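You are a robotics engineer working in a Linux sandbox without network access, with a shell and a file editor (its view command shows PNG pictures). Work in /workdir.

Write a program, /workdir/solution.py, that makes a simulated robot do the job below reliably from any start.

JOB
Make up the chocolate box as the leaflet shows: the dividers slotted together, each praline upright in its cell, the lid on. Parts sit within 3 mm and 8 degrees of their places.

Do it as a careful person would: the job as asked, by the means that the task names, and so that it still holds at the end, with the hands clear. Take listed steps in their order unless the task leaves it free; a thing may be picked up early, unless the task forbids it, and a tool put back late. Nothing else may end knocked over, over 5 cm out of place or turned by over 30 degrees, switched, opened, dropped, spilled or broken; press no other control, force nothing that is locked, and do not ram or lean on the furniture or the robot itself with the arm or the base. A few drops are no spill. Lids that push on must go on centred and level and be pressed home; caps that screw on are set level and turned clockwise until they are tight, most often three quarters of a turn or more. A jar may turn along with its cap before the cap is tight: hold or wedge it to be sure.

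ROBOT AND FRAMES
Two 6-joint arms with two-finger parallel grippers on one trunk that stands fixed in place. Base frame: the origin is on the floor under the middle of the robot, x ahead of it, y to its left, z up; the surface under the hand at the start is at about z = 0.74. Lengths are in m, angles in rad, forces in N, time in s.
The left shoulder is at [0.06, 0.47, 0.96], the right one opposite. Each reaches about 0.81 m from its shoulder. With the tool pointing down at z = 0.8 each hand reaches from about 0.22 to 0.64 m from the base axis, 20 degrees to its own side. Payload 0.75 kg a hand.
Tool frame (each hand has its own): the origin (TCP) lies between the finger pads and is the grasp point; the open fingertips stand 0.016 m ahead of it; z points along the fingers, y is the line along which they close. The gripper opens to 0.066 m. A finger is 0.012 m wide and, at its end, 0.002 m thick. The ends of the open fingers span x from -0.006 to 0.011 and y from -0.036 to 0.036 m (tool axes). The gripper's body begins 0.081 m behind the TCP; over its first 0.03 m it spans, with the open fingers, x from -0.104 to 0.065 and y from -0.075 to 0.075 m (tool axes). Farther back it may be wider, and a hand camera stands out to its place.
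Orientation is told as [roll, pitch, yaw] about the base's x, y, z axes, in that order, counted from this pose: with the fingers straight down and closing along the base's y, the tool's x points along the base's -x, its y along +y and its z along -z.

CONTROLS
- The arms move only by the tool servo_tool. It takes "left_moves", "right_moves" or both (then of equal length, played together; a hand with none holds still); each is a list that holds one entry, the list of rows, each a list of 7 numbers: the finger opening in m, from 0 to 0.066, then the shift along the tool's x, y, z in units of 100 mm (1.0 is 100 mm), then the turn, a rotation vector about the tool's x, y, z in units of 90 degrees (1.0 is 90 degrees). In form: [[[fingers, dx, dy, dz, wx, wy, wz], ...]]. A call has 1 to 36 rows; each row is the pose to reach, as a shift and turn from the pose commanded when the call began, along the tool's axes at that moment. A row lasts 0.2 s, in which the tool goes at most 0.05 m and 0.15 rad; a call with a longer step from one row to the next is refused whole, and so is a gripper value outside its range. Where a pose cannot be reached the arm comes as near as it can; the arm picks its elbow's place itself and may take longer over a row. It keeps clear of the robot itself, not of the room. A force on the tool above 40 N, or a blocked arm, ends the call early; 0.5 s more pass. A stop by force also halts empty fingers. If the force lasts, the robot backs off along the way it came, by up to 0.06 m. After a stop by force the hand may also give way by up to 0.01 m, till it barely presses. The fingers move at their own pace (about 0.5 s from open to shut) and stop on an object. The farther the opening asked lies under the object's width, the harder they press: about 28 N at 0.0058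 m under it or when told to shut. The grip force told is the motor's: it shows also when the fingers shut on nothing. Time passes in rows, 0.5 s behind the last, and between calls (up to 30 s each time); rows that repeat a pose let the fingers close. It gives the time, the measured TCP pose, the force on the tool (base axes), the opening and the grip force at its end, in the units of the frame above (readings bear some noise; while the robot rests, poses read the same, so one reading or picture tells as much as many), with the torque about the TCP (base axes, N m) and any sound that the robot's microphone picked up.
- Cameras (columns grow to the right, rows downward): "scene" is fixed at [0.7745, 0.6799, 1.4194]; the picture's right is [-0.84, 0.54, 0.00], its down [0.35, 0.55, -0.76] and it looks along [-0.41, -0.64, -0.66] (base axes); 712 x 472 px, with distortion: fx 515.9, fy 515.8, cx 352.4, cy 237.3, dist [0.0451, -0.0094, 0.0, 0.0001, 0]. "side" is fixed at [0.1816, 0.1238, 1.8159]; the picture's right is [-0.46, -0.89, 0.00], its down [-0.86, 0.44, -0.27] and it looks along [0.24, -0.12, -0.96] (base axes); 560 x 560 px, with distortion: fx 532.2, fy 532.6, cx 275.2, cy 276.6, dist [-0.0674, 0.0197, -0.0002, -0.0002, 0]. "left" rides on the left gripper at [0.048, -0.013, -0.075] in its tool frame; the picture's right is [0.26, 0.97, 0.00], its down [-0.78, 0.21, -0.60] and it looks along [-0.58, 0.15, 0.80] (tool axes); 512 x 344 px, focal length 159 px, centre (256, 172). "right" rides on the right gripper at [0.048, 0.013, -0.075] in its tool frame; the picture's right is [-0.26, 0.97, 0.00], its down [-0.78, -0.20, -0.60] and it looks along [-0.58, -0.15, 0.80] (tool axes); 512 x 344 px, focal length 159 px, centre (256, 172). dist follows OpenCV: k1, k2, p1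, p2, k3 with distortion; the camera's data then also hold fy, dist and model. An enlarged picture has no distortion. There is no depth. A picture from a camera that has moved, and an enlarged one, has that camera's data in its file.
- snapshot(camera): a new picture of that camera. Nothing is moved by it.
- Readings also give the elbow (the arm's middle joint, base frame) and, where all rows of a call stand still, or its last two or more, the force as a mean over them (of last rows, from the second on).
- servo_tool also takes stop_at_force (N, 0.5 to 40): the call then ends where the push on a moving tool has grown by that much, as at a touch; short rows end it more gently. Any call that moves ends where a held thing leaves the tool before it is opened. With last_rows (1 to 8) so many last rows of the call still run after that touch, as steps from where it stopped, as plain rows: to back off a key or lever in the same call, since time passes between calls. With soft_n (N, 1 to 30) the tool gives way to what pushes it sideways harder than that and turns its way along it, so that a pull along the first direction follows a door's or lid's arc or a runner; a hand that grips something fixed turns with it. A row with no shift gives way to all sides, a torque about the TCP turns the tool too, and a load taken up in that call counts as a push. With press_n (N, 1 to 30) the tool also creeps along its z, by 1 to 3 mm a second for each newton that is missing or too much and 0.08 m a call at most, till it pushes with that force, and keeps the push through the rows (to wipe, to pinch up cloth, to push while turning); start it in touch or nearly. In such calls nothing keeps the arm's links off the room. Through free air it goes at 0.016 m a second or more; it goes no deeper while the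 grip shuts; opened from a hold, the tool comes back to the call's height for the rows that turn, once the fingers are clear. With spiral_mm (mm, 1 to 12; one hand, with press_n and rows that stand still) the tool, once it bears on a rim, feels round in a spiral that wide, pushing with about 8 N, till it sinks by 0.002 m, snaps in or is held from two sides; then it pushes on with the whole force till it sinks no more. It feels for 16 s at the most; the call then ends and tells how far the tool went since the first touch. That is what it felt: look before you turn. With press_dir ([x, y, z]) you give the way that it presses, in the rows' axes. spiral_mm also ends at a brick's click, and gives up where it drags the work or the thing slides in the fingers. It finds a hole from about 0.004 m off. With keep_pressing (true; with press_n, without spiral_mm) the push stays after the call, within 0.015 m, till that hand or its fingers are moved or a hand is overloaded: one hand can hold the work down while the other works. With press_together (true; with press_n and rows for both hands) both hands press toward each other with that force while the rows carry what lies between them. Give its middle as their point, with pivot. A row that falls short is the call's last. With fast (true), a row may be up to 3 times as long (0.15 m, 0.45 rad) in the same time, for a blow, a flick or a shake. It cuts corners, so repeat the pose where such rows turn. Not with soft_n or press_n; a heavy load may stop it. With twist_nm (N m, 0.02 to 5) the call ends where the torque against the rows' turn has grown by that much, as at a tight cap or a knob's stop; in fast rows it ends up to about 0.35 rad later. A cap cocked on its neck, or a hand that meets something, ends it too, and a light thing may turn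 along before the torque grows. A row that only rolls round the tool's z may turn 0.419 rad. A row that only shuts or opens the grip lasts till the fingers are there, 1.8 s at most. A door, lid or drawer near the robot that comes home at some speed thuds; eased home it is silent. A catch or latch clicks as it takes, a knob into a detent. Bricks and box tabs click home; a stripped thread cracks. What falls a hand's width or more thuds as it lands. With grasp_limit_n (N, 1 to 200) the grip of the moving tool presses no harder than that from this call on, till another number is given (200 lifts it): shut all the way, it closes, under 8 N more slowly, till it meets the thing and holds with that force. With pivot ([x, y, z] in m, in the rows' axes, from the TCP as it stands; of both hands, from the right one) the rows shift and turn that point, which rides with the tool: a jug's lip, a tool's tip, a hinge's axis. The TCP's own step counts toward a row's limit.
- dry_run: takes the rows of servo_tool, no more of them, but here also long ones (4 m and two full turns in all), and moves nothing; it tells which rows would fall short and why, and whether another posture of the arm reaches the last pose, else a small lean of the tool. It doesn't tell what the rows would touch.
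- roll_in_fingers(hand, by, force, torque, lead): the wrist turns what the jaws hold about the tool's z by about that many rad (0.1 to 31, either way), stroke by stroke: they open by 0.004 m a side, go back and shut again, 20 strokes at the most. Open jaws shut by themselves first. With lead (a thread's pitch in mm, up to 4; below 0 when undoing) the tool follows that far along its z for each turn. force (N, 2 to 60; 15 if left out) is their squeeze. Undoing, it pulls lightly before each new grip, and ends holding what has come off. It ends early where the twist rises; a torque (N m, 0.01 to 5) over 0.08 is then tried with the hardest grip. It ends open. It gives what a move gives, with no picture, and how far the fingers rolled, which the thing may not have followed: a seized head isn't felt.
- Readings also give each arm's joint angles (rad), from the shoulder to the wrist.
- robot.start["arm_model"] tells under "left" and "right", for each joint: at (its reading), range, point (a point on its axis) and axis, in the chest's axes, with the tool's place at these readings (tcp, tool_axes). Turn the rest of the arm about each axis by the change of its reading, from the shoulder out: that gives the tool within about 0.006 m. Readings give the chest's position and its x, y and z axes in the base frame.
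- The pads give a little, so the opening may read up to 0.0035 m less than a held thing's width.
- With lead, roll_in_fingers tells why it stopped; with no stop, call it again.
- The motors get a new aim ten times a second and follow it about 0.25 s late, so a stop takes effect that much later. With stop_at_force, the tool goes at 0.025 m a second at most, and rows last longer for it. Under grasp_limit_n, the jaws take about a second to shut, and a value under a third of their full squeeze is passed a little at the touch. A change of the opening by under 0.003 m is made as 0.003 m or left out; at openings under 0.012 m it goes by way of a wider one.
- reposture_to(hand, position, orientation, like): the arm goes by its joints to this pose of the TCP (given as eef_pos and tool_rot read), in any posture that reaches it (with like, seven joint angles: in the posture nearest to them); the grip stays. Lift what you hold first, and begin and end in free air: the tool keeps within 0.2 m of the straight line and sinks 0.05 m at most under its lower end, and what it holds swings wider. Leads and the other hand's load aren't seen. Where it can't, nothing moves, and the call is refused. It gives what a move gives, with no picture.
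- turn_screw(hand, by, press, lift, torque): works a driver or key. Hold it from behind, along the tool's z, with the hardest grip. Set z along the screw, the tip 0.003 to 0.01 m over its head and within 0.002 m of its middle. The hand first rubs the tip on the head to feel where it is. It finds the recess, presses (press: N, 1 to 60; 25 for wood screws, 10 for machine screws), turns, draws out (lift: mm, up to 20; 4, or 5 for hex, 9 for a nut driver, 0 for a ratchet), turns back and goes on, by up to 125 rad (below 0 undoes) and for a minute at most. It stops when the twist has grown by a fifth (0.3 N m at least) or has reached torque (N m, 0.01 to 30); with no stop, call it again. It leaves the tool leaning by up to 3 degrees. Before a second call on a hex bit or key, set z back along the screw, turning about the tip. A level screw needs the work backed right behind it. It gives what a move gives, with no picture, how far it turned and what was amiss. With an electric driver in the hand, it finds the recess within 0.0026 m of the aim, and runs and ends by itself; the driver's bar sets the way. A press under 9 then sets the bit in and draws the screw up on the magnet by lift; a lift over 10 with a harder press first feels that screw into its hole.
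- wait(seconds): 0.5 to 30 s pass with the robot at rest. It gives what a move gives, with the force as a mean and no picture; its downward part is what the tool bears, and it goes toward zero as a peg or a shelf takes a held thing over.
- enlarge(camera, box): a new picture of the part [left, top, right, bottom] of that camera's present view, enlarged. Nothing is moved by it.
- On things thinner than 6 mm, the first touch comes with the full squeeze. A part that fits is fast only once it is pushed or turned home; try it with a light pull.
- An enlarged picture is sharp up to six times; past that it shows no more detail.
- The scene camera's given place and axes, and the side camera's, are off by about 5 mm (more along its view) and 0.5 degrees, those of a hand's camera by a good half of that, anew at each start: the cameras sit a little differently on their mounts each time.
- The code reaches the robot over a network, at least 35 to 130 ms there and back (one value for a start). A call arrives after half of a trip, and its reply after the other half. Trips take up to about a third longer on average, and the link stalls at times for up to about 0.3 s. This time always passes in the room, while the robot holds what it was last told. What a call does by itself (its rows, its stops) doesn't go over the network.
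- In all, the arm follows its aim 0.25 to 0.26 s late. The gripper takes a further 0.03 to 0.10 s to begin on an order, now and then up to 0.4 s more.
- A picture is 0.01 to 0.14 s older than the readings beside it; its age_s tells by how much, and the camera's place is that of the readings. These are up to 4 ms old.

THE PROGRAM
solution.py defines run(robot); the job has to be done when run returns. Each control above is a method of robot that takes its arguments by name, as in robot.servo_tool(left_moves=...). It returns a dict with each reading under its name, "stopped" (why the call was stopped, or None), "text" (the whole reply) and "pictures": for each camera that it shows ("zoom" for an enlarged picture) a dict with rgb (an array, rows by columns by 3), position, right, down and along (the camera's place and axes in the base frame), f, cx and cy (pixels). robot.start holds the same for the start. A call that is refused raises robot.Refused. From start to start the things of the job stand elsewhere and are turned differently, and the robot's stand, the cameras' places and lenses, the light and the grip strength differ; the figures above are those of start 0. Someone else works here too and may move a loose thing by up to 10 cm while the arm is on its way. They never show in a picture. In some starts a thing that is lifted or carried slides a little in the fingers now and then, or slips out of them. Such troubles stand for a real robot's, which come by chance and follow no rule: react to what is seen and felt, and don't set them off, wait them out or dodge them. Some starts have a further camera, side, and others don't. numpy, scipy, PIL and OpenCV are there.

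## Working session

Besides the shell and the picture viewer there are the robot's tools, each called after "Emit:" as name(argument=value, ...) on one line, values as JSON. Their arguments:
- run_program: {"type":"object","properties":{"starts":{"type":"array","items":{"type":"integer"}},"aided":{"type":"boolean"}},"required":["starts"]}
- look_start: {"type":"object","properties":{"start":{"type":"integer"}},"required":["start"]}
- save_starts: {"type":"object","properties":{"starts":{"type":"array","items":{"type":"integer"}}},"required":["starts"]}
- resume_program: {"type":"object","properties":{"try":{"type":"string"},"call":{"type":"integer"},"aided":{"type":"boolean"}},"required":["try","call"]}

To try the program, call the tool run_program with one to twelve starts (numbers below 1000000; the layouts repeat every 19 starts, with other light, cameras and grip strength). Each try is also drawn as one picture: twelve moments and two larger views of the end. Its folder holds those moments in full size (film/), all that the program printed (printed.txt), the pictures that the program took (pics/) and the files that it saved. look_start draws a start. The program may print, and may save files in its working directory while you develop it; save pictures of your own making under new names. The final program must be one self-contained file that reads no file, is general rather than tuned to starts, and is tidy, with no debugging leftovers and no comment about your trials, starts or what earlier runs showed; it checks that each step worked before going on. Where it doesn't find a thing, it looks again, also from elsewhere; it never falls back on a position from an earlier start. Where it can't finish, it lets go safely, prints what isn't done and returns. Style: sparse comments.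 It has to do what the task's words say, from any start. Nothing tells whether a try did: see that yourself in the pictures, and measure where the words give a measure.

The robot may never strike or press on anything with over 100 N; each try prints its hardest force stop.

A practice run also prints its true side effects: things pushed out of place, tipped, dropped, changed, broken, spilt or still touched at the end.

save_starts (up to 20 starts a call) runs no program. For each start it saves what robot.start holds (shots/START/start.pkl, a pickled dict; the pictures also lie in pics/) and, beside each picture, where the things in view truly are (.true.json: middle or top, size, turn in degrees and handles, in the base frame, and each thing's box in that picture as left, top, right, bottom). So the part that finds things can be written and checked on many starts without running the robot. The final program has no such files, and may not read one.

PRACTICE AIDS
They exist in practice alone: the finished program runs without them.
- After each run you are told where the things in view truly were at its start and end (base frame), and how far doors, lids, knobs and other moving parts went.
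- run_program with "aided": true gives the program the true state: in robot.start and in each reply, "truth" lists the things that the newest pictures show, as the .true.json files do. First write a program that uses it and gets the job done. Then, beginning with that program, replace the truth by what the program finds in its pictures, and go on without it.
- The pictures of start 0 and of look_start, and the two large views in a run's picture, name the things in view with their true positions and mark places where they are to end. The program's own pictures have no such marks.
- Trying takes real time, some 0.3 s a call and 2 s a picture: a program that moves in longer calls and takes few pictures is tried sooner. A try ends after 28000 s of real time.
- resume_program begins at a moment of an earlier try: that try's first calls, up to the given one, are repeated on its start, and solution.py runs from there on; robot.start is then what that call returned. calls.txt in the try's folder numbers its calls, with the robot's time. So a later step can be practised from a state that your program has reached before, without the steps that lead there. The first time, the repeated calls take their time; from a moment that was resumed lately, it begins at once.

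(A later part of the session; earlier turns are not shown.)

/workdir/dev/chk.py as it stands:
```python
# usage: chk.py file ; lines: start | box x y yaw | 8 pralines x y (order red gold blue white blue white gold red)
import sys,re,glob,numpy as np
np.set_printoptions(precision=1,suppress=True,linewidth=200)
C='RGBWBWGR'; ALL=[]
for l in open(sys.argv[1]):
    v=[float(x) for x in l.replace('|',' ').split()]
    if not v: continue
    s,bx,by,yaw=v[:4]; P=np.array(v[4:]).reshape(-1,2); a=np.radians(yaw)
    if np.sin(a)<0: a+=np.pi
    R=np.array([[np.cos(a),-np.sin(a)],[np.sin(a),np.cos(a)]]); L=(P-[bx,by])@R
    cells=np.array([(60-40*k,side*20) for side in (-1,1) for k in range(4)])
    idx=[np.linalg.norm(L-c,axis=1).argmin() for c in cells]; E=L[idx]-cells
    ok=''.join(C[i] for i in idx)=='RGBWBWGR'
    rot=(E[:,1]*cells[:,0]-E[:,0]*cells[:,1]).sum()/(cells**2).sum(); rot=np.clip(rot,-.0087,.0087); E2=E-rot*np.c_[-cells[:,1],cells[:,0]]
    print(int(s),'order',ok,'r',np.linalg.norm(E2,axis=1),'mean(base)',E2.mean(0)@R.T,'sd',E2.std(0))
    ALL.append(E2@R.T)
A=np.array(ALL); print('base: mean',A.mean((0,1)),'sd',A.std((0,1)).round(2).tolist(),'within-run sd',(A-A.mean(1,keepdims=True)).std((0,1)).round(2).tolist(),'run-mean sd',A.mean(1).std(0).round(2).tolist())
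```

Emit:
run_program(starts=[287,288,289,290,291,292,293,294,295,296,297,298])

```text
start 287: the program ran to its end; ended at 1223 s after 894 calls; force stops 0; side effects: none; picture: runs/063_start287/film.png
truly, at the start (base frame, m): chocolate box middle [0.465, 0.044, 0.755], turned -91.0 degrees; long divider middle [0.55, 0.292, 0.756], turned -90.0 degrees; short divider middle [0.48, 0.372, 0.756], turned -90.0 degrees; short divider middle [0.479, 0.252, 0.756], turned -90.0 degrees; short divider middle [0.414, 0.243, 0.756], turned -90.0 degrees; red praline middle [0.318, -0.335, 0.756], turned 123.0 degrees; gold praline middle [0.449, -0.388, 0.753], turned -113.0 degrees; blue praline middle [0.52, -0.281, 0.757], turned -40.0 degrees; white praline middle [0.332, -0.274, 0.756], turned 103.0 degrees; blue praline middle [0.396, -0.355, 0.757], turned -33.0 degrees; white praline middle [0.313, -0.232, 0.756], turned -174.0 degrees; gold praline middle [0.435, -0.196, 0.756], turned -34.0 degrees; red praline middle [0.586, -0.277, 0.756], turned 94.0 degrees; chocolate box lid middle [0.312, 0.249, 0.764], turned 93.0 degrees; chocolate box parts board middle [0.448, -0.24, 0.743], turned -90.0 degrees; chocolate box parts board middle [0.435, 0.313, 0.746], turned -90.0 degrees
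truly, at the end (base frame, m): chocolate box middle [0.313, 0.02, 0.755], turned -90.0 degrees; long divider middle [0.313, 0.02, 0.753], turned -90.0 degrees; short divider middle [0.314, 0.02, 0.753], turned -180.0 degrees; short divider middle [0.314, 0.06, 0.753], turned -180.0 degrees; short divider middle [0.314, -0.02, 0.753], turned -179.0 degrees; red praline middle [0.333, 0.078, 0.753], turned 167.0 degrees; gold praline middle [0.294, -0.001, 0.753], turned -83.0 degrees; blue praline middle [0.294, 0.079, 0.754], turned 34.0 degrees; white praline middle [0.333, -0.04, 0.753], turned 118.0 degrees; blue praline middle [0.333, 0.0, 0.754], turned -2.0 degrees; white praline middle [0.294, 0.039, 0.753], turned -60.0 degrees; gold praline middle [0.334, 0.04, 0.753], turned -30.0 degrees; red praline middle [0.293, -0.041, 0.753], turned 134.0 degrees; chocolate box lid middle [0.313, 0.02, 0.776], turned -90.0 degrees; chocolate box parts board middle [0.429, 0.313, 0.746], turned -91.0 degrees; chocolate box parts board middle [0.44, -0.239, 0.743], turned -91.0 degrees
Backing off: stopped in row 14 (right hand): the held thing left the tool.
The chocolate box is made up.

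start 288: the program ran to its end; ended at 926 s after 797 calls; force stops 0; side effects: none; picture: runs/063_start288/film.png
truly, at the start (base frame, m): chocolate box middle [0.515, 0.122, 0.755], turned 157.0 degrees; long divider middle [0.574, 0.383, 0.756], turned -86.0 degrees; short divider middle [0.498, 0.457, 0.756], turned -86.0 degrees; short divider middle [0.507, 0.338, 0.756], turned -86.0 degrees; short divider middle [0.443, 0.323, 0.756], turned -86.0 degrees; red praline middle [0.27, -0.236, 0.751], turned 93.0 degrees; gold praline middle [0.491, -0.261, 0.756], turned 99.0 degrees; blue praline middle [0.329, -0.06, 0.757], turned -133.0 degrees; white praline middle [0.466, -0.023, 0.75], turned -46.0 degrees; blue praline middle [0.56, -0.239, 0.757], turned 115.0 degrees; white praline middle [0.394, -0.108, 0.756], turned 106.0 degrees; gold praline middle [0.41, -0.236, 0.756], turned -143.0 degrees; red praline middle [0.367, -0.323, 0.756], turned 58.0 degrees; chocolate box lid middle [0.36, 0.387, 0.765], turned -86.0 degrees; chocolate box parts board middle [0.451, -0.198, 0.743], turned -95.0 degrees
truly, at the end (base frame, m): chocolate box middle [0.344, 0.046, 0.755], turned 146.0 degrees; long divider middle [0.343, 0.046, 0.753], turned -35.0 degrees; short divider middle [0.343, 0.046, 0.753], turned 56.0 degrees; short divider middle [0.377, 0.023, 0.753], turned 55.0 degrees; short divider middle [0.31, 0.069, 0.753], turned 55.0 degrees; red praline middle [0.383, -0.005, 0.753], turned 133.0 degrees; gold praline middle [0.35, 0.019, 0.753], turned 131.0 degrees; blue praline middle [0.372, 0.05, 0.754], turned -138.0 degrees; white praline middle [0.317, 0.04, 0.753], turned 3.0 degrees; blue praline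 middle [0.283, 0.063, 0.754], turned 172.0 degrees; white praline middle [0.405, 0.029, 0.753], turned 103.0 degrees; gold praline middle [0.339, 0.074, 0.753], turned -116.0 degrees; red praline middle [0.306, 0.096, 0.753], turned 84.0 degrees; chocolate box lid middle [0.344, 0.045, 0.776], turned -34.0 degrees; chocolate box parts board middle [0.455, 0.394, 0.746], turned -86.0 degrees; chocolate box parts board middle [0.451, -0.198, 0.743], turned -95.0 degrees
The chocolate box is made up.

start 289: the program ran to its end; ended at 689 s after 582 calls; force stops 0; side effects: none; picture: runs/063_start289/film.png
truly, at the start (base frame, m): chocolate box middle [0.498, 0.15, 0.755], turned 138.0 degrees; long divider middle [0.539, 0.391, 0.756], turned -93.0 degrees; short divider middle [0.473, 0.474, 0.756], turned -93.0 degrees; short divider middle [0.467, 0.355, 0.756], turned -93.0 degrees; short divider middle [0.402, 0.348, 0.756], turned -93.0 degrees; red praline middle [0.33, -0.011, 0.756], turned 171.0 degrees; gold praline middle [0.404, -0.213, 0.756], turned -50.0 degrees; blue praline middle [0.594, -0.225, 0.757], turned 154.0 degrees; white praline middle [0.414, -0.277, 0.756], turned -54.0 degrees; blue praline middle [0.459, -0.209, 0.757], turned -151.0 degrees; white praline middle [0.39, -0.005, 0.756], turned 64.0 degrees; gold praline middle [0.595, -0.165, 0.756], turned 29.0 degrees; red praline middle [0.544, -0.14, 0.756], turned 108.0 degrees; chocolate box lid middle [0.363, 0.488, 0.765], turned -28.0 degrees; chocolate box parts board middle [0.459, -0.148, 0.743], turned -97.0 degrees; chocolate box parts board middle [0.425, 0.417, 0.746], turned -93.0 degrees
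truly, at the end (base frame, m): chocolate box middle [0.384, 0.082, 0.755], turned 148.0 degrees; long divider middle [0.384, 0.083, 0.753], turned -32.0 degrees; short divider middle [0.385, 0.083, 0.754], turned -121.0 degrees; short divider middle [0.35, 0.104, 0.753], turned 58.0 degrees; short divider middle [0.418, 0.062, 0.753], turned 60.0 degrees; red praline middle [0.344, 0.13, 0.753], turned -175.0 degrees; gold praline middle [0.377, 0.11, 0.753], turned -49.0 degrees; blue praline middle [0.324, 0.097, 0.754], turned -161.0 degrees; white praline middle [0.445, 0.068, 0.753], turned -31.0 degrees; blue praline middle [0.411, 0.09, 0.754], turned -136.0 degrees; white praline middle [0.358, 0.077, 0.753], turned 64.0 degrees; gold praline middle [0.391, 0.055, 0.753], turned 58.0 degrees; red praline middle [0.425, 0.034, 0.753], turned 121.0 degrees; chocolate box lid middle [0.384, 0.082, 0.776], turned -32.0 degrees; chocolate box parts board middle [0.42, 0.417, 0.746], turned -93.0 degrees; chocolate box parts board middle [0.459, -0.148, 0.743], turned -97.0 degrees
The chocolate box is made up.

start 290: the program ran to its end; ended at 811 s after 671 calls; force stops 0; side effects: none; picture: runs/063_start290/film.png
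truly, at the start (base frame, m): chocolate box middle [0.491, 0.096, 0.755], turned -26.0 degrees; long divider middle [0.572, 0.341, 0.756], turned -87.0 degrees; short divider middle [0.497, 0.417, 0.756], turned -87.0 degrees; short divider middle [0.504, 0.297, 0.756], turned -87.0 degrees; short divider middle [0.44, 0.284, 0.756], turned -87.0 degrees; red praline middle [0.36, -0.317, 0.756], turned -16.0 degrees; gold praline middle [0.561, -0.235, 0.756], turned -120.0 degrees; blue praline middle [0.465, -0.129, 0.757], turned 67.0 degrees; white praline middle [0.597, -0.033, 0.75], turned 165.0 degrees; blue praline middle [0.448, -0.336, 0.757], turned 11.0 degrees; white praline middle [0.573, -0.172, 0.756], turned 21.0 degrees; gold praline middle [0.467, -0.278, 0.756], turned -116.0 degrees; red praline middle [0.3, -0.325, 0.756], turned -123.0 degrees; chocolate box lid middle [0.374, 0.418, 0.765], turned -174.0 degrees; chocolate box parts board middle [0.443, -0.208, 0.743], turned -91.0 degrees; chocolate box parts board middle [0.456, 0.355, 0.746], turned -87.0 degrees
truly, at the end (base frame, m): chocolate box middle [0.318, 0.027, 0.755], turned -91.0 degrees; long divider middle [0.317, 0.027, 0.753], turned -91.0 degrees; short divider middle [0.317, 0.028, 0.753], turned 179.0 degrees; short divider middle [0.317, -0.012, 0.753], turned 179.0 degrees; short divider middle [0.318, 0.067, 0.753], turned 179.0 degrees; red praline middle [0.296, -0.033, 0.753], turned -1.0 degrees; gold praline middle [0.297, 0.007, 0.753], turned -106.0 degrees; blue praline middle [0.299, 0.088, 0.754], turned 127.0 degrees; white praline middle [0.298, 0.048, 0.753], turned 73.0 degrees; blue praline middle [0.337, 0.008, 0.754], turned 35.0 degrees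; white praline middle [0.336, -0.034, 0.753], turned 43.0 degrees; gold praline middle [0.338, 0.048, 0.753], turned -102.0 degrees; red praline middle [0.339, 0.087, 0.753], turned -64.0 degrees; chocolate box lid middle [0.318, 0.027, 0.776], turned -91.0 degrees; chocolate box parts board middle [0.455, 0.355, 0.746], turned -87.0 degrees; chocolate box parts board middle [0.443, -0.208, 0.743], turned -91.0 degrees
The chocolate box is made up.

start 291: the program ran to its end; ended at 912 s after 764 calls; force stops 0; side effects: none; picture: runs/063_start291/film.png
truly, at the start (base frame, m): chocolate box middle [0.502, 0.14, 0.755], turned -114.0 degrees; long divider middle [0.613, 0.37, 0.756], turned -90.0 degrees; short divider middle [0.543, 0.45, 0.756], turned -90.0 degrees; short divider middle [0.543, 0.33, 0.756], turned -90.0 degrees; short divider middle [0.478, 0.32, 0.756], turned -90.0 degrees; red praline middle [0.537, -0.17, 0.756], turned 89.0 degrees; gold praline middle [0.356, -0.039, 0.753], turned -109.0 degrees; blue praline middle [0.339, -0.269, 0.755], turned 108.0 degrees; white praline middle [0.6, -0.213, 0.756], turned -158.0 degrees; blue praline middle [0.362, -0.186, 0.757], turned -68.0 degrees; white praline middle [0.46, -0.158, 0.756], turned -105.0 degrees; gold praline middle [0.659, -0.154, 0.753], turned 170.0 degrees; red praline middle [0.483, -0.337, 0.754], turned -6.0 degrees; chocolate box lid middle [0.399, 0.379, 0.765], turned 91.0 degrees; chocolate box parts board middle [0.498, -0.19, 0.743], turned -90.0 degrees; chocolate box parts board middle [0.498, 0.39, 0.746], turned -90.0 degrees
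truly, at the end (base frame, m): chocolate box middle [0.413, 0.073, 0.755], turned -30.0 degrees; long divider middle [0.413, 0.072, 0.753], turned -30.0 degrees; short divider middle [0.413, 0.073, 0.754], turned 60.0 degrees; short divider middle [0.448, 0.052, 0.754], turned 60.0 degrees; short divider middle [0.379, 0.092, 0.753], turned 60.0 degrees; red praline middle [0.37, 0.12, 0.753], turned 134.0 degrees; gold praline middle [0.405, 0.1, 0.753], turned -161.0 degrees; blue praline middle [0.351, 0.086, 0.754], turned -177.0 degrees; white praline middle [0.385, 0.065, 0.753], turned -128.0 degrees; blue praline middle [0.44, 0.08, 0.754], turned -38.0 degrees; white praline middle [0.475, 0.059, 0.753], turned -119.0 degrees; gold praline middle [0.42, 0.045, 0.753], turned -137.0 degrees; red praline middle [0.454, 0.025, 0.753], turned -44.0 degrees; chocolate box lid middle [0.413, 0.072, 0.776], turned -30.0 degrees; chocolate box parts board middle [0.499, 0.39, 0.746], turned -90.0 degrees; chocolate box parts board middle [0.498, -0.19, 0.743], turned -90.0 degrees
The chocolate box is made up.

start 292: the program ran to its end; ended at 975 s after 747 calls; force stops 0; side effects: none; picture: runs/063_start292/film.png
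truly, at the start (base frame, m): chocolate box middle [0.497, 0.159, 0.755], turned -170.0 degrees; long divider middle [0.563, 0.401, 0.756], turned -89.0 degrees; short divider middle [0.492, 0.48, 0.756], turned -89.0 degrees; short divider middle [0.493, 0.36, 0.756], turned -89.0 degrees; short divider middle [0.428, 0.349, 0.756], turned -89.0 degrees; red praline middle [0.461, -0.217, 0.756], turned -42.0 degrees; gold praline middle [0.275, -0.088, 0.752], turned 93.0 degrees; blue praline middle [0.625, -0.021, 0.75], turned -8.0 degrees; white praline middle [0.558, -0.093, 0.756], turned 44.0 degrees; blue praline middle [0.404, -0.149, 0.757], turned -157.0 degrees; white praline middle [0.518, -0.24, 0.756], turned -8.0 degrees; gold praline middle [0.303, -0.133, 0.756], turned -149.0 degrees; red praline middle [0.487, -0.09, 0.756], turned -13.0 degrees; chocolate box lid middle [0.323, 0.502, 0.764], turned 88.0 degrees; chocolate box parts board middle [0.45, -0.163, 0.743], turned -87.0 degrees; chocolate box parts board middle [0.447, 0.419, 0.746], turned -89.0 degrees
truly, at the end (base frame, m): chocolate box middle [0.369, 0.065, 0.755], turned 150.0 degrees; long divider middle [0.369, 0.065, 0.753], turned -30.0 degrees; short divider middle [0.369, 0.065, 0.754], turned -120.0 degrees; short divider middle [0.404, 0.045, 0.753], turned 60.0 degrees; short divider middle [0.335, 0.085, 0.754], turned 60.0 degrees; red praline middle [0.327, 0.112, 0.753], turned 2.0 degrees; gold praline middle [0.377, 0.038, 0.753], turned -163.0 degrees; blue praline middle [0.308, 0.077, 0.754], turned 33.0 degrees; white praline middle [0.342, 0.058, 0.753], turned 74.0 degrees; blue praline middle [0.397, 0.072, 0.754], turned -140.0 degrees; white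 praline middle [0.431, 0.051, 0.753], turned -6.0 degrees; gold praline middle [0.363, 0.092, 0.753], turned -165.0 degrees; red praline middle [0.411, 0.016, 0.753], turned -27.0 degrees; chocolate box lid middle [0.369, 0.064, 0.776], turned -30.0 degrees; chocolate box parts board middle [0.45, 0.419, 0.746], turned -89.0 degrees; chocolate box parts board middle [0.45, -0.163, 0.743], turned -87.0 degrees
The chocolate box is made up.

start 293: the program ran to its end; ended at 767 s after 639 calls; force stops 0; side effects: none; picture: runs/063_start293/film.png
truly, at the start (base frame, m): chocolate box middle [0.507, 0.097, 0.755], turned -91.0 degrees; long divider middle [0.558, 0.419, 0.756], turned -80.0 degrees; short divider middle [0.475, 0.486, 0.756], turned -80.0 degrees; short divider middle [0.495, 0.368, 0.756], turned -80.0 degrees; short divider middle [0.433, 0.347, 0.756], turned -80.0 degrees; red praline middle [0.596, -0.018, 0.754], turned 32.0 degrees; gold praline middle [0.523, -0.171, 0.756], turned 20.0 degrees; blue praline middle [0.292, -0.057, 0.757], turned 137.0 degrees; white praline middle [0.322, -0.097, 0.756], turned -87.0 degrees; blue praline middle [0.568, -0.212, 0.757], turned 167.0 degrees; white praline middle [0.325, -0.231, 0.756], turned 178.0 degrees; gold praline middle [0.366, -0.046, 0.756], turned -95.0 degrees; red praline middle [0.393, -0.205, 0.756], turned 65.0 degrees; chocolate box lid middle [0.364, 0.331, 0.765], turned 91.0 degrees; chocolate box parts board middle [0.453, -0.169, 0.743], turned -83.0 degrees; chocolate box parts board middle [0.441, 0.42, 0.746], turned -80.0 degrees
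truly, at the end (base frame, m): chocolate box middle [0.361, 0.057, 0.755], turned -30.0 degrees; long divider middle [0.361, 0.057, 0.753], turned -30.0 degrees; short divider middle [0.361, 0.057, 0.754], turned 60.0 degrees; short divider middle [0.396, 0.036, 0.753], turned 60.0 degrees; short divider middle [0.327, 0.077, 0.753], turned 60.0 degrees; red praline middle [0.403, 0.009, 0.753], turned 7.0 degrees; gold praline middle [0.369, 0.03, 0.753], turned 50.0 degrees; blue praline middle [0.387, 0.064, 0.754], turned 121.0 degrees; white praline middle [0.332, 0.05, 0.753], turned -88.0 degrees; blue praline middle [0.299, 0.069, 0.754], turned -133.0 degrees; white praline middle [0.423, 0.045, 0.753], turned -168.0 degrees; gold praline middle [0.352, 0.085, 0.753], turned -95.0 degrees; red praline middle [0.319, 0.104, 0.753], turned 93.0 degrees; chocolate box lid middle [0.36, 0.057, 0.776], turned -30.0 degrees; chocolate box parts board middle [0.439, 0.42, 0.746], turned -80.0 degrees; chocolate box parts board middle [0.453, -0.169, 0.743], turned -83.0 degrees
Backing off: stopped in row 4 (right hand): the held thing left the tool.
The chocolate box is made up.

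start 294: the program ran to its end; ended at 752 s after 668 calls; force stops 0; side effects: none; picture: runs/063_start294/film.png
truly, at the start (base frame, m): chocolate box middle [0.505, 0.096, 0.755], turned 133.0 degrees; long divider middle [0.573, 0.339, 0.756], turned -91.0 degrees; short divider middle [0.504, 0.42, 0.756], turned -91.0 degrees; short divider middle [0.502, 0.3, 0.756], turned -91.0 degrees; short divider middle [0.437, 0.291, 0.756], turned -91.0 degrees; red praline middle [0.464, -0.34, 0.756], turned 32.0 degrees; gold praline middle [0.513, -0.177, 0.756], turned -78.0 degrees; blue praline middle [0.577, -0.276, 0.757], turned -1.0 degrees; white praline middle [0.381, -0.178, 0.756], turned 135.0 degrees; blue praline middle [0.415, -0.28, 0.757], turned -95.0 degrees; white praline middle [0.293, -0.08, 0.756], turned -100.0 degrees; gold praline middle [0.48, -0.126, 0.756], turned 30.0 degrees; red praline middle [0.517, -0.251, 0.756], turned 105.0 degrees; chocolate box lid middle [0.338, 0.328, 0.765], turned -91.0 degrees; chocolate box parts board middle [0.439, -0.205, 0.743], turned -88.0 degrees; chocolate box parts board middle [0.458, 0.361, 0.746], turned -91.0 degrees
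truly, at the end (base frame, m): chocolate box middle [0.318, 0.024, 0.755], turned 90.0 degrees; long divider middle [0.318, 0.024, 0.753], turned -90.0 degrees; short divider middle [0.318, 0.024, 0.753], turned 180.0 degrees; short divider middle [0.318, 0.064, 0.753], turned -180.0 degrees; short divider middle [0.318, -0.016, 0.753], turned 180.0 degrees; red praline middle [0.339, 0.085, 0.753], turned 74.0 degrees; gold praline middle [0.339, 0.044, 0.753], turned -63.0 degrees; blue praline middle [0.299, 0.084, 0.754], turned 89.0 degrees; white praline middle [0.339, -0.037, 0.753], turned 135.0 degrees; blue praline middle [0.339, 0.004, 0.754], turned -81.0 degrees; white praline middle [0.298, 0.046, 0.753], turned -41.0 degrees; gold praline middle [0.299, 0.004, 0.753], turned 30.0 degrees; red praline middle [0.297, -0.036, 0.753], turned 120.0 degrees; chocolate box lid middle [0.318, 0.025, 0.776], turned -90.0 degrees; chocolate box parts board middle [0.46, 0.361, 0.746], turned -91.0 degrees; chocolate box parts board middle [0.439, -0.205, 0.743], turned -88.0 degrees
The chocolate box is made up.

start 295: the program ran to its end; ended at 971 s after 788 calls; force stops 0; side effects: none; picture: runs/063_start295/film.png
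truly, at the start (base frame, m): chocolate box middle [0.496, 0.033, 0.755], turned 158.0 degrees; long divider middle [0.563, 0.32, 0.756], turned -90.0 degrees; short divider middle [0.493, 0.4, 0.756], turned -90.0 degrees; short divider middle [0.493, 0.28, 0.756], turned -90.0 degrees; short divider middle [0.428, 0.27, 0.756], turned -90.0 degrees; red praline middle [0.357, -0.128, 0.756], turned -83.0 degrees; gold praline middle [0.494, -0.342, 0.756], turned 117.0 degrees; blue praline middle [0.259, -0.131, 0.75], turned 100.0 degrees; white praline middle [0.294, -0.336, 0.756], turned 144.0 degrees; blue praline middle [0.454, -0.073, 0.75], turned 12.0 degrees; white praline middle [0.441, -0.372, 0.756], turned 130.0 degrees; gold praline middle [0.407, -0.294, 0.756], turned 79.0 degrees; red praline middle [0.574, -0.185, 0.756], turned -117.0 degrees; chocolate box lid middle [0.359, 0.414, 0.765], turned 73.0 degrees; chocolate box parts board middle [0.439, -0.243, 0.743], turned -89.0 degrees; chocolate box parts board middle [0.448, 0.34, 0.746], turned -90.0 degrees
truly, at the end (base frame, m): chocolate box middle [0.319, 0.025, 0.755], turned 90.0 degrees; long divider middle [0.319, 0.025, 0.753], turned -90.0 degrees; short divider middle [0.319, 0.025, 0.753], turned 179.0 degrees; short divider middle [0.319, 0.065, 0.753], turned -180.0 degrees; short divider middle [0.319, -0.015, 0.753], turned 180.0 degrees; red praline middle [0.339, 0.084, 0.753], turned -70.0 degrees; gold praline middle [0.299, 0.005, 0.753], turned 149.0 degrees; blue praline middle [0.338, 0.004, 0.754], turned 75.0 degrees; white praline middle [0.338, -0.035, 0.753], turned 159.0 degrees; blue praline middle [0.299, 0.083, 0.754], turned 167.0 degrees; white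 praline middle [0.3, 0.045, 0.753], turned 144.0 degrees; gold praline middle [0.338, 0.045, 0.753], turned 95.0 degrees; red praline middle [0.299, -0.036, 0.753], turned -101.0 degrees; chocolate box lid middle [0.319, 0.025, 0.776], turned -90.0 degrees; chocolate box parts board middle [0.447, 0.34, 0.746], turned -90.0 degrees; chocolate box parts board middle [0.439, -0.243, 0.743], turned -89.0 degrees
The chocolate box is made up.

start 296: the program ran to its end; ended at 711 s after 584 calls; force stops 0; side effects: none; picture: runs/063_start296/film.png
truly, at the start (base frame, m): chocolate box middle [0.428, 0.139, 0.755], turned -126.0 degrees; long divider middle [0.517, 0.431, 0.756], turned -79.0 degrees; short divider middle [0.433, 0.496, 0.756], turned -79.0 degrees; short divider middle [0.455, 0.378, 0.756], turned -79.0 degrees; short divider middle [0.393, 0.356, 0.756], turned -79.0 degrees; red praline middle [0.558, 0.011, 0.754], turned -88.0 degrees; gold praline middle [0.312, -0.265, 0.756], turned -143.0 degrees; blue praline middle [0.399, -0.248, 0.757], turned 4.0 degrees; white praline middle [0.31, -0.035, 0.756], turned 141.0 degrees; blue praline middle [0.363, -0.205, 0.757], turned -176.0 degrees; white praline middle [0.473, -0.224, 0.756], turned -6.0 degrees; gold praline middle [0.472, -0.013, 0.756], turned 63.0 degrees; red praline middle [0.274, -0.144, 0.756], turned 13.0 degrees; chocolate box lid middle [0.303, 0.51, 0.765], turned 91.0 degrees; chocolate box parts board middle [0.407, -0.141, 0.743], turned -88.0 degrees
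truly, at the end (base frame, m): chocolate box middle [0.316, 0.074, 0.755], turned 151.0 degrees; long divider middle [0.316, 0.074, 0.753], turned -28.0 degrees; short divider middle [0.351, 0.055, 0.753], turned 61.0 degrees; short divider middle [0.281, 0.093, 0.753], turned 61.0 degrees; red praline middle [0.359, 0.028, 0.753], turned -71.0 degrees; gold praline middle [0.307, 0.102, 0.753], turned -126.0 degrees; blue praline middle [0.254, 0.085, 0.754], turned 81.0 degrees; white praline middle [0.289, 0.067, 0.753], turned 172.0 degrees; blue praline middle [0.342, 0.081, 0.754], turned -161.0 degrees; white praline middle [0.378, 0.064, 0.753], turned 10.0 degrees; gold praline middle [0.325, 0.047, 0.753], turned 79.0 degrees; red praline middle [0.273, 0.12, 0.753], turned 15.0 degrees; chocolate box lid middle [0.316, 0.074, 0.776], turned -29.0 degrees; chocolate box parts board middle [0.397, 0.428, 0.746], turned -79.0 degrees; chocolate box parts board middle [0.407, -0.141, 0.743], turned -88.0 degrees
The chocolate box is made up.

start 297: the program ran to its end; ended at 890 s after 742 calls; force stops 0; side effects: none; picture: runs/063_start297/film.png
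truly, at the start (base frame, m): chocolate box middle [0.456, 0.142, 0.755], turned 141.0 degrees; long divider middle [0.567, 0.371, 0.756], turned -90.0 degrees; short divider middle [0.497, 0.452, 0.756], turned -90.0 degrees; short divider middle [0.497, 0.332, 0.756], turned -90.0 degrees; short divider middle [0.431, 0.322, 0.756], turned -90.0 degrees; red praline middle [0.39, -0.164, 0.756], turned 112.0 degrees; gold praline middle [0.607, -0.147, 0.752], turned 84.0 degrees; blue praline middle [0.508, -0.042, 0.757], turned 135.0 degrees; white praline middle [0.409, -0.325, 0.752], turned -66.0 degrees; blue praline middle [0.394, -0.087, 0.757], turned -176.0 degrees; white praline middle [0.548, -0.233, 0.756], turned 88.0 degrees; gold praline middle [0.481, -0.282, 0.756], turned 4.0 degrees; red praline middle [0.531, -0.087, 0.756], turned 53.0 degrees; chocolate box lid middle [0.354, 0.393, 0.765], turned -90.0 degrees; chocolate box parts board middle [0.436, -0.155, 0.743], turned -92.0 degrees; chocolate box parts board middle [0.452, 0.392, 0.746], turned -90.0 degrees
truly, at the end (base frame, m): chocolate box middle [0.366, 0.069, 0.755], turned 151.0 degrees; long divider middle [0.366, 0.069, 0.753], turned -29.0 degrees; short divider middle [0.366, 0.07, 0.753], turned 61.0 degrees; short divider middle [0.401, 0.05, 0.753], turned 61.0 degrees; short divider middle [0.331, 0.089, 0.753], turned 61.0 degrees; red praline middle [0.323, 0.116, 0.753], turned 144.0 degrees; gold praline middle [0.375, 0.042, 0.753], turned -119.0 degrees; blue praline middle [0.304, 0.08, 0.754], turned 166.0 degrees; white praline middle [0.339, 0.062, 0.753], turned 75.0 degrees; blue praline middle [0.394, 0.077, 0.754], turned -160.0 degrees; white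 praline middle [0.427, 0.059, 0.753], turned 105.0 degrees; gold praline middle [0.359, 0.096, 0.753], turned 34.0 degrees; red praline middle [0.41, 0.022, 0.753], turned 54.0 degrees; chocolate box lid middle [0.366, 0.069, 0.776], turned -29.0 degrees; chocolate box parts board middle [0.453, 0.392, 0.746], turned -90.0 degrees; chocolate box parts board middle [0.436, -0.155, 0.743], turned -92.0 degrees
The chocolate box is made up.

start 298: the program ran to its end; ended at 808 s after 703 calls; force stops 0; side effects: none; picture: runs/063_start298/film.png
truly, at the start (base frame, m): chocolate box middle [0.482, 0.147, 0.755], turned 25.0 degrees; long divider middle [0.574, 0.392, 0.756], turned -90.0 degrees; short divider middle [0.505, 0.472, 0.756], turned -90.0 degrees; short divider middle [0.504, 0.352, 0.756], turned -90.0 degrees; short divider middle [0.439, 0.343, 0.756], turned -90.0 degrees; red praline middle [0.604, -0.107, 0.754], turned -56.0 degrees; gold praline middle [0.556, -0.226, 0.756], turned 55.0 degrees; blue praline middle [0.299, -0.033, 0.757], turned 84.0 degrees; white praline middle [0.444, -0.068, 0.756], turned -75.0 degrees; blue praline middle [0.429, -0.226, 0.757], turned 112.0 degrees; white praline middle [0.506, -0.07, 0.756], turned 106.0 degrees; gold praline middle [0.338, -0.261, 0.756], turned -3.0 degrees; red praline middle [0.453, -0.283, 0.756], turned -46.0 degrees; chocolate box lid middle [0.383, 0.506, 0.765], turned 72.0 degrees; chocolate box parts board middle [0.446, -0.155, 0.743], turned -91.0 degrees; chocolate box parts board middle [0.46, 0.413, 0.746], turned -90.0 degrees
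truly, at the end (base frame, m): chocolate box middle [0.369, 0.066, 0.755], turned -31.0 degrees; long divider middle [0.369, 0.066, 0.753], turned -31.0 degrees; short divider middle [0.369, 0.066, 0.753], turned -119.0 degrees; short divider middle [0.404, 0.045, 0.754], turned 59.0 degrees; short divider middle [0.335, 0.086, 0.753], turned 59.0 degrees; red praline middle [0.41, 0.019, 0.753], turned -44.0 degrees; gold praline middle [0.377, 0.04, 0.753], turned 85.0 degrees; blue praline middle [0.307, 0.079, 0.754], turned 99.0 degrees; white praline middle [0.432, 0.051, 0.753], turned -75.0 degrees; blue praline middle [0.397, 0.072, 0.754], turned 136.0 degrees; white praline middle [0.342, 0.06, 0.753], turned 121.0 degrees; gold praline middle [0.363, 0.093, 0.753], turned 43.0 degrees; red praline middle [0.328, 0.113, 0.753], turned 13.0 degrees; chocolate box lid middle [0.369, 0.065, 0.776], turned -31.0 degrees; chocolate box parts board middle [0.458, 0.413, 0.746], turned -90.0 degrees; chocolate box parts board middle [0.446, -0.155, 0.743], turned -91.0 degrees
The chocolate box is made up.
```

```bash
cd /workdir && cat > dev/r063.txt <<'E'
287 313 20 -90 | 333 78 294 -1 294 79 333 -40 333 0 294 39 334 40 293 -41
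288 344 46 146 | 383 -5 350 19 372 50 317 40 283 63 405 29 339 74 306 96
289 384 82 148 | 344 130 377 110 324 97 445 68 411 90 358 77 391 55 425 34
290 318 27 -91 | 296 -33 297 7 299 88 298 48 337 8 336 -34 338 48 339 87
291 413 73 -30 | 370 120 405 100 351 86 385 65 440 80 475 59 420 45 454 25
292 369 65 150 | 327 112 377 38 308 77 342 58 397 72 431 51 363 92 411 16
293 361 57 -30 | 403 9 369 30 387 64 332 50 299 69 423 45 352 85 319 104
294 318 24 90 | 339 85 339 44 299 84 339 -37 339 4 298 46 299 4 297 -36
295 319 25 90 | 339 84 299 5 338 4 338 -35 299 83 300 45 338 45 299 -36
296 316 74 151 | 359 28 307 102 254 85 289 67 342 81 378 64 325 47 273 120
297 366 69 151 | 323 116 375 42 304 80 339 62 394 77 427 59 359 96 410 22
298 369 66 -31 | 410 19 377 40 307 79 432 51 397 72 342 60 363 93 328 113
E
python3 dev/chk.py dev/r063.txt; sed -i "s/for run in (.*):/for run in sys.argv[1:]:/" dev/y2.py; python3 dev/y2.py 063; for f in runs/063_start*/log.txt; do echo $f; grep -h "^TRACK\|^LID" $f | cut -c1-150; done | head -100; grep -h "CHECK\|SQUARE" runs/063_start296/log.txt
```

```text
287 order True r [2.  1.  0.1 0.1 1.4 1.4 1.5 1. ] mean(base) [ 0.5 -0.8] sd [0.7 0.5]
288 order True r [0.5 0.4 1.3 0.2 0.2 1.  1.  1. ] mean(base) [ 0.4 -0.3] sd [0.4 0.5]
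289 order True r [0.8 0.6 1.5 0.7 1.7 2.2 0.7 0.6] mean(base) [0.4 0.6] sd [0.7 0.7]
290 order True r [0.5 1.5 1.5 0.9 0.7 0.7 0.7 0.8] mean(base) [-0.5  0.4] sd [0.8 0.1]
291 order True r [1.4 0.9 0.4 1.  0.1 1.  0.7 0.9] mean(base) [-0.5 -0.5] sd [0.4 0.3]
292 order True r [0.7 1.2 0.6 0.9 1.4 0.4 1.  1.4] mean(base) [ 0.5 -0.5] sd [0.4 0.6]
293 order True r [0.3 1.7 1.4 0.3 0.3 1.8 0.6 1. ] mean(base) [-0.5  0. ] sd [0.8 0.5]
294 order True r [1.3 0.9 1.2 1.7 0.6 1.9 1.2 0.6] mean(base) [0.6 0.2] sd [0.8 0.6]
295 order True r [1.  1.1 1.3 0.8 2.1 0.9 0.1 1.1] mean(base) [-0.3 -0.6] sd [0.7 0.6]
296 order True r [0.3 1.3 1.5 1.1 0.3 1.  1.  0.3] mean(base) [-0.1  0.2] sd [0.6 0.7]
297 order True r [0.8 1.  0.9 1.7 0.3 1.  1.  1.1] mean(base) [0.4 0.2] sd [0.9 0.3]
298 order True r [1.  1.  1.1 1.8 0.7 1.  1.8 1. ] mean(base) [ 0.5 -0.1] sd [0.7 0.9]
base: mean [ 0.1 -0.1] sd [0.72, 0.79] within-run sd [0.58, 0.67] run-mean sd [0.43, 0.42]
063 287 yaw -90 mean box [0.4 0.4] base [ 0.4 -0.4] sd [0.5 0.3] max meas 1.4 true 1.9 nudges 1
063 288 yaw -34 mean box [ 0.2 -0.1] base [ 0.2 -0.2] sd [0.4 0.6] max meas 1.4 true 1.3 nudges 0
063 289 yaw -32 mean box [0.3 0.7] base [0.6 0.5] sd [0.4 0.4] max meas 1.5 true 2.1 nudges 0
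063 290 yaw -91 mean box [-0.1 -0.4] base [-0.4  0.1] sd [0.4 0.5] max meas 1.2 true 1.6 nudges 0
063 291 yaw -30 mean box [ 0.1 -0.5] base [-0.2 -0.4] sd [0.4 0.7] max meas 1.3 true 1.5 nudges 1
063 292 yaw -30 mean box [ 0.7 -0.1] base [ 0.6 -0.4] sd [0.3 0.6] max meas 1.1 true 1.6 nudges 0
063 293 yaw -30 mean box [-0.4 -0.1] base [-0.3  0.1] sd [0.6 0.6] max meas 1.7 true 1.9 nudges 0
063 294 yaw -90 mean box [-0.3  0.3] base [0.3 0.3] sd [0.5 0.3] max meas 1.5 true 1.8 nudges 0
063 295 yaw -90 mean box [0.4 0.4] base [ 0.4 -0.4] sd [0.4 0.5] max meas 1.5 true 2.1 nudges 0
063 296 yaw -29 mean box [0.1 0.6] base [0.3 0.5] sd [0.4 0.3] max meas 1.5 true 1.5 nudges 0
063 297 yaw -29 mean box [-0.1  0.2] base [0.  0.3] sd [0.5 0.3] max meas 1.4 true 1.8 nudges 1
063 298 yaw -31 mean box [ 0.5 -0.1] base [ 0.4 -0.3] sd [0.3 0.4] max meas 1.5 true 1.8 nudges 0
box axes mean [0.15 0.11] run sd [0.32 0.35] within [0.43 0.46]
base axes mean [ 0.18 -0.04] run sd [0.32 0.35]
per cell [[-0.1758910942311306, 0.021033214585137672], [-0.1400266916052421, 0.1388508061982306], [-0.08968132123311068, -0.5070148581802948], [0.17870405784588947, 0.08872350482347384], [0.708346870907035, 0.6717078886280431], [0.01116066858146886, 0.0073532899550614525], [0.20846472799345864, 0.361187599530338], [0.48058275074696516, 0.13071136083995413]]
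meas mean [-0.   -0.06] sd [0.6  0.67] per cell [[0.34, -0.34], [-0.13, -0.11], [0.02, 0.31], [-0.15, 0.04], [-0.17, -0.77], [-0.15, 0.36], [0.24, 0.27], [-0.03, -0.2]]
slope [array([0.03, 0.15]), array([-0.29,  0.1 ])]
runs/063_start287/log.txt
TRACK hooked <[302.   29.4 739.6] [  0.1   0.1 -90. ]> 0.89 153 <[ 10.8 -12.4 -15.7] [-5.5 -2.8  0. ]> [ 0.8 -1.5  2.5]
TRACK down <[307.   22.1 739.7] [  0.1   0.1 -90.1]> 0.99 98 <[-1.7 -0.5 -2.3] [-0.  -0.3  0.3]> [-0.7 -0.7  5.3]
TRACK pressed <[307.7  20.8 739.7] [  0.1   0.1 -90.1]> 0.98 94 <[-3.2  0.7 -0.4] [-0.3 -0.7  0.2]> [-3.9  5.5 18. ]
TRACK relaxed <[307.7  20.8 739.7] [  0.1   0.1 -90.1]> 0.99 95 <[-3.6  0.8 -1.2] [-0.3 -0.7  0.3]> [-3.3  6.1 -1.9]
TRACK opened <[307.7  20.8 739.7] [  0.1   0.1 -90.1]> 0.99 96 <[-3.7  1.  -2.1] [-0.3 -0.7  0.3]> [-3.6  8.2 -0.9]
TRACK end <[307.7  20.7 739.6] [  0.    0.1 -90.1]> 1.0 137 None [  6.3 -10.1  -1.2]
LID (<[3.3 0.8 1.5] [-0.4  0.2 -0.3]>, 0.92) []
runs/063_start288/log.txt
TRACK hooked <[339.9  55.5 740.3] [  0.4   0.  -33.9]> 0.88 177 <[ 12.3  13.2 -14.5] [ 5.4 -2.4  0.2]> [ 1.7 -2.6  2.6]
TRACK down <[341.5  50.4 740. ] [  0.   -0.  -33.6]> 0.99 89 <[ 0.1  0.9 -1.8] [ 0.1 -0.4 -0.4]> [ 1.2 -1.   5.5]
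TRACK pressed <[341.6  45.3 743.5] [  1.4  -0.1 -33.5]> 0.8 181 <[-4.1 -0.8  0.4] [ 0.4 -1.  -0.2]> [-7.4 11.6 17.4]
TRACK relaxed <[342.1  44.2 743.2] [  0.7  -0.1 -33.6]> 0.74 138 <[-5.1 -1.3 -0.3] [ 0.4 -1.1 -0.2]> [-1.2  2.8  3.6]
TRACK opened <[344.4  45.5 740.1] [ -0.    0.  -33.7]> 0.99 95 <[-5.  -1.8 -0.4] [ 0.5 -1.2 -0.2]> [ 1.7 -1.1  0.5]
TRACK end <[344.4  45.5 740.1] [  0.    0.  -33.7]> 1.0 96 None [ 7.6 -9.8 -1.7]
LID (<[ 5.3 -1.5  1.3] [-0.4 -0.   0.3]>, 0.89) []
runs/063_start289/log.txt
TRACK hooked <[371.8  94.9 740.5] [  0.3  -0.1 -31. ]> 0.84 173 <[ 11.2  14.4 -14.2] [ 5.5 -2.6  0.1]> [ 0.7 -0.5  4. ]
TRACK down <[371.1  89.8 740. ] [ -0.   -0.  -30.6]> 0.83 85 <[-0.2  0.1 -0.6] [ 0.3 -0.2 -0.2]> [0.  0.8 4.5]
TRACK pressed <[373.1  87.8 739.7] [  0.1  -0.1 -31. ]> 0.7 148 <[-2.4 -1.1  0.5] [ 0.4 -0.9  0.1]> [-5.2  7.2 17.8]
TRACK relaxed <[372.9  86.8 740.4] [ -0.2   0.1 -30.8]> 0.72 134 <[-2.7 -1.1 -0.3] [ 0.4 -0.9  0.1]> [ 1.7 -1.4  1.8]
TRACK opened <[375.6  84.7 740.8] [ -0.4   0.2 -30.7]> 0.84 113 <[-2.7 -1.2 -0.5] [ 0.4 -0.9  0.1]> [ 1.2 -2.5 -0.9]
TRACK end <[376.   85.  740.5] [ -0.1   0.  -30.8]> 0.99 97 None [  7.3 -10.2  -0.7]
LID (<[ 2.9 -1.2  1. ] [0.1 0.  0. ]>, 0.92) []
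runs/063_start290/log.txt
TRACK hooked <[309.6  39.2 740.1] [  0.2   0.2 -90.8]> 0.9 154 <[ 11.9 -11.8 -15.6] [-5.5 -3.  -0.3]> [ 1.  -1.2  3.6]
TRACK down <[314.9  31.8 739.8] [  0.1   0.  -91.2]> 0.99 96 <[-1.4 -0.5 -1.7] [-0.3 -0.2  0.4]> [-1.   2.4  8.1]
TRACK pressed <[315.4  30.7 739.8] [  0.1   0.  -91.2]> 0.99 94 <[-2.8  0.4 -0.6] [-0.4 -0.6  0.3]> [-2.5  4.5 19.7]
TRACK relaxed <[315.5  30.6 739.8] [  0.1   0.  -91.2]> 0.99 94 <[-2.9  0.5 -1.1] [-0.3 -0.7  0.3]> [ 2.6 -2.7  0.3]
TRACK opened <[315.5  30.6 739.8] [  0.1   0.  -91.2]> 0.99 94 <[-3.1  0.3 -1.3] [-0.4 -0.7  0.2]> [ 1.4 -3.5 -1.4]
TRACK end <[315.4  30.6 740.1] [  0.2   0.2 -91.2]> 1.0 137 None [  6.6 -10.6  -1.9]
LID (<[3.4 1.2 1.6] [-0.4  0.1 -0.3]>, 0.93) []
runs/063_start291/log.txt
TRACK hooked <[403.1  86.6 740.6] [  0.2  -0.1 -29.7]> 0.88 179 <[ 11.8  13.1 -14.6] [ 5.5 -2.8  0.2]> [-6.6  6.9  3.3]
TRACK down <[403.9  83.  740. ] [ -0.   -0.  -29.2]> 0.86 98 <[-0.9  1.1 -0.4] [ 0.  -0.1 -0.4]> [ 4.3 -4.2  6.7]
TRACK pressed <[405.1  81.9 740.1] [  0.4  -0.  -29.2]> 0.64 143 <[-2.4  0.8  0.2] [ 0.1 -0.5 -0.4]> [-2.2  3.9 19.1]
TRACK relaxed <[405.1  82.  739.9] [ -0.   -0.1 -29.4]> 0.83 106 <[-2.6  0.7 -0.8] [ 0.1 -0.6 -0.4]> [ 7.  -8.4  0.6]
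TRACK opened <[404.9  81.5 740.4] [ -0.2   0.  -29.3]> 0.78 116 <[-2.8  0.6 -0.8] [ 0.2 -0.7 -0.4]> [ 7.7 -8.3 -2.4]
TRACK end <[407.3  80.1 740.3] [ -0.   -0.  -29.3]> 0.99 97 None [  8.3 -10.6  -1.2]
LID (<[2.6 0.8 1.4] [0.1 0.1 0.3]>, 0.9) []
runs/063_start292/log.txt
TRACK hooked <[364.2  72.9 740.8] [  0.3  -0.1 -30.2]> 0.87 180 <[ 11.2  13.1 -15.7] [ 5.6 -2.7 -0.1]> [-7.   7.1  2.5]
TRACK down <[368.   67.6 740. ] [  0.   -0.  -30.2]> 0.99 88 <[-0.1  1.  -1.5] [ 0.1 -0.2  0. ]> [-0.1  0.6  5.6]
TRACK pressed <[368.2  64.5 740.1] [ -0.1   0.  -30.3]> 0.79 101 <[-5.1 -1.3 -0.5] [ 0.5 -1.2  0.2]> [-3.7  6.7 15.6]
TRACK relaxed <[368.3  64.7 740. ] [ -0.   -0.  -30.3]> 0.86 97 <[-5.5 -1.4 -0.8] [ 0.5 -1.2  0.2]> [ 3.7 -6.   1.8]
TRACK opened <[368.1  64.8 740. ] [ -0.   -0.  -30.3]> 0.86 96 <[-5.1 -1.9 -0.8] [ 0.6 -1.2  0.2]> [ 5.3 -6.6 -1.6]
TRACK end <[374.7  60.8 740. ] [ -0.   -0.  -30.3]> 0.84 108 None [ 7.4 -8.8 -0.7]
LID (<[ 6.4 -1.8  0.7] [-0.7  0.  -0.3]>, 0.91) []
runs/063_start293/log.txt
TRACK hooked <[360.2  67.  740.5] [  0.3  -0.1 -30.5]> 0.84 169 <[ 12.3  11.8 -14.9] [ 5.4 -2.6 -0. ]> [ 0.8 -2.  -2.7]
TRACK down <[363.1  59.  740. ] [  0.   -0.  -30.3]> 0.99 88 <[ 0.2 -0.2 -1.6] [ 0.3 -0.2 -0.1]> [ 2.5 -3.1  4.4]
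TRACK pressed <[364.4  56.6 740.2] [ -0.   -0.  -30.5]> 0.99 96 <[-2.5 -1.5 -0.4] [ 0.6 -0.8  0. ]> [-8.6 12.5 18.3]
TRACK relaxed <[364.5  56.4 740.2] [ -0.   -0.  -30.5]> 0.98 96 <[-2.7 -1.7 -0.7] [ 0.7 -0.9  0. ]> [ 5.7 -7.3  2.8]
TRACK opened <[364.4  56.  740.4] [ -0.    0.  -30.5]> 0.98 96 <[-3.2 -1.6 -1. ] [ 0.7 -1.1  0. ]> [ 3.6 -5.3  3.1]
TRACK end <[364.3  56.1 740.3] [ -0.    0.  -30.5]> 1.0 96 None [ 7.2 -9.5 -1.3]
LID (<[ 2.6 -1.6  1.2] [-0.3  0.  -0.2]>, 0.92) []
runs/063_start294/log.txt
TRACK hooked <[309.8  31.7 740.3] [  0.2  -0.  -90.1]> 0.91 152 <[ 10.5 -11.9 -15.6] [-5.3 -2.8  0.1]> [-2.   2.4  2.4]
TRACK down <[314.9  24.9 740.3] [  0.1  -0.1 -90.5]> 0.99 97 <[-0.3 -0.6 -2.2] [-0.3 -0.3  0.3]> [ 2.1 -2.5  5.1]
TRACK pressed <[316.7  21.9 740.1] [  0.1  -0.1 -90.5]> 0.99 94 <[-4.1  1.4 -0.4] [-0.4 -0.7  0.4]> [-6.8 12.1 16.7]
TRACK relaxed <[316.7  21.7 740.3] [  0.1  -0.1 -90.5]> 0.99 94 <[-4.3  1.5 -0.8] [-0.4 -0.7  0.4]> [-1.   0.4  1.9]
TRACK opened <[317.2  21.6 740.3] [  0.1  -0.1 -90.5]> 0.99 94 <[-4.5  1.3 -0.9] [-0.5 -0.7  0.3]> [ 0.  -0.2 -1.6]
TRACK end <[317.2  21.5 740.4] [  0.2  -0.1 -90.5]> 1.0 137 None [  7.1 -10.5  -1.5]
LID (<[4.4 1.7 1.4] [-0.3  0.1 -0.4]>, 0.92) []
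runs/063_start295/log.txt
TRACK hooked <[306.6  34.1 740.6] [  0.    0.2 -89.6]> 0.89 150 <[ 11.2 -13.7 -16.2] [-5.4 -3.   0. ]> [-4.9  9.5  2.1]
TRACK down <[312.9  29.  740.3] [ -0.   -0.1 -89.8]> 1.0 93 <[ 0.7  0.3 -1.5] [-0.1 -0.2  0.2]> [-2.2  3.6  6.3]
TRACK pressed <[314.7  25.8 740.1] [  0.   -0.  -89.9]> 0.99 91 <[-2.6  2.3 -0.3] [-0.3 -0.7  0.1]> [-6.1 10.4 18. ]
TRACK relaxed <[314.9  25.8 740.1] [ -0.   -0.  -89.9]> 0.99 91 <[-2.9  2.4 -0.7] [-0.3 -0.8  0.2]> [  5.9 -12.    1.8]
TRACK opened <[314.8  25.8 740.1] [ -0.   -0.  -89.9]> 0.99 91 <[-1.4  2.5  0.3] [-0.6 -0.7  0.3]> [ 5.6 -9.1 -2.2]
TRACK end <[314.7  25.7 740.4] [  0.    0.1 -89.8]> 1.0 137 None [  5.4 -11.6  -2. ]
LID (<[3.3 2.9 1.5] [-0.1  0.  -0.3]>, 0.89) []
runs/063_start296/log.txt
TRACK hooked <[311.4  87.5 740.7] [  0.4   0.  -28.9]> 0.87 180 <[ 10.4  12.6 -16. ] [ 5.1 -3.  -0. ]> [ 2.4 -1.3  3.8]
TRACK down <[315.3  79.9 740. ] [  0.   -0.  -28.9]> 0.99 88 <[-1.   0.2 -1.3] [ 0.1 -0.4 -0.2]> [ 3.8 -4.6  5.4]
TRACK pressed <[316.   78.3 740.3] [ -0.    0.  -28.9]> 0.86 101 <[-2.6 -0.5  0.5] [ 0.2 -0.9 -0.3]> [-2.7  4.9 21.9]
TRACK relaxed <[316.1  78.1 740.3] [ -0.    0.  -28.9]> 0.94 91 <[-2.8 -0.5 -0.2] [ 0.2 -1.  -0.2]> [-0.1 -0.6  1.4]
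TRACK opened <[316.1  78.1 740.4] [ -0.    0.  -28.9]> 0.94 91 <[-2.8 -0.6 -0.3] [ 0.3 -1.  -0.2]> [ 1.5 -2.9  0.4]
TRACK end <[316.1  78.1 740.3] [ -0.    0.  -28.9]> 0.94 90 None [  4.8 -10.1  -1.2]
LID (<[ 2.8 -0.6  0.8] [-0.1 -0.1  0.1]>, 0.91) []
runs/063_start297/log.txt
TRACK hooked <[359.1  74.4 740.3] [  0.5  -0.1 -29.4]> 0.87 180 <[ 10.9  13.4 -15.1] [ 5.5 -2.9 -0.3]> [ 0.  -1.  -2.9]
TRACK down <[362.5  67.  740. ] [  0.    0.  -29.1]> 0.97 96 <[-0.8  0.9 -1.1] [ 0.4 -0.2 -0.4]> [ 1.7 -1.   5.8]
TRACK pressed <[363.6  65.4 739.9] [  0.   -0.  -29.1]> 0.98 96 <[-2.9 -0.2 -0. ] [ 0.6 -0.7 -0.4]> [-2.9  4.8 17.3]
TRACK relaxed <[363.7  65.2 740. ] [ -0.   -0.  -29.2]> 0.98 97 <[-2.9 -0.3 -0.1] [ 0.6 -0.7 -0.3]> [ 3.4 -3.8  1.5]
TRACK opened <[363.6  65.2 740.1] [ -0.    0.  -29.1]> 0.98 96 <[-3.  -0.4 -0.2] [ 0.6 -0.7 -0.3]> [ 2.3 -4.4 -1.8]
TRACK end <[363.6  65.2 740. ] [  0.    0.  -29.1]> 0.98 96 None [  6.8 -11.   -1.4]
LID (<[ 3.3 -0.4  1. ] [-0.4  0.1  0.2]>, 0.92) []
runs/063_start298/log.txt
TRACK hooked <[358.5  74.1 740.4] [  0.3  -0.1 -30.7]> 0.82 165 <[ 11.4  12.2 -14.3] [ 5.1 -2.8  0.3]> [-0.1  0.9  3.8]
TRACK down <[359.1  69.2 740. ] [  0.   -0.  -30.2]> 0.84 88 <[-1.6  0.6 -1.7] [ 0.1 -0.1 -0.2]> [0.5 1.4 6.1]
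TRACK pressed <[360.7  67.4 740. ] [ -0.   -0.  -30.3]> 0.84 90 <[-3.1 -0.1 -0.2] [ 0.4 -0.8 -0.2]> [-2.   3.2 18.5]
TRACK relaxed <[360.7  67.4 739.9] [  0.    0.  -30.3]> 0.83 92 <[-3.7 -0.2 -1.7] [ 0.4 -0.8 -0.2]> [-5.3  6.4 -0.8]
TRACK opened <[361.   67.3 739.9] [  0.   -0.  -30.3]> 0.84 98 <[-5.5 -1.1 -2. ] [ 0.6 -1.3 -0.3]> [ 3.2 -5.7 -0.1]
TRACK end <[367.1  63.5 740. ] [ -0.    0.  -30.3]> 0.77 110 None [ 6.2 -9.4 -0.8]
LID (<[ 4.  -0.4  1.3] [-0.3 -0.   0.3]>, 0.91) []
 CHECK 157 <[ 0.  -0.5 -0.2] [-0.4 -0.   0.6]> 0.9
 CHECK 77 <[-0.5 -1.1  0.2] [-0.5  0.3  0.3]> 1.2
 CHECK 77 <[-0.  -0.1  0.2] [-0.1  0.4  0.4]> 0.4
 CHECK 77 <[-0.8 -0.1 -0. ] [-0.4 -0.1 -0.3]> 0.2
 SQUARE <[-0.4  1.1  0.6] [2.1 0.4 2.2]> 
 SQUARE <[ 0.  -0.1  0.4] [-0.5  0.7 -0.1]> 
 SQUARE <[-0.8  0.3  0.3] [ 0.7  0.4 -0.3]> 
```

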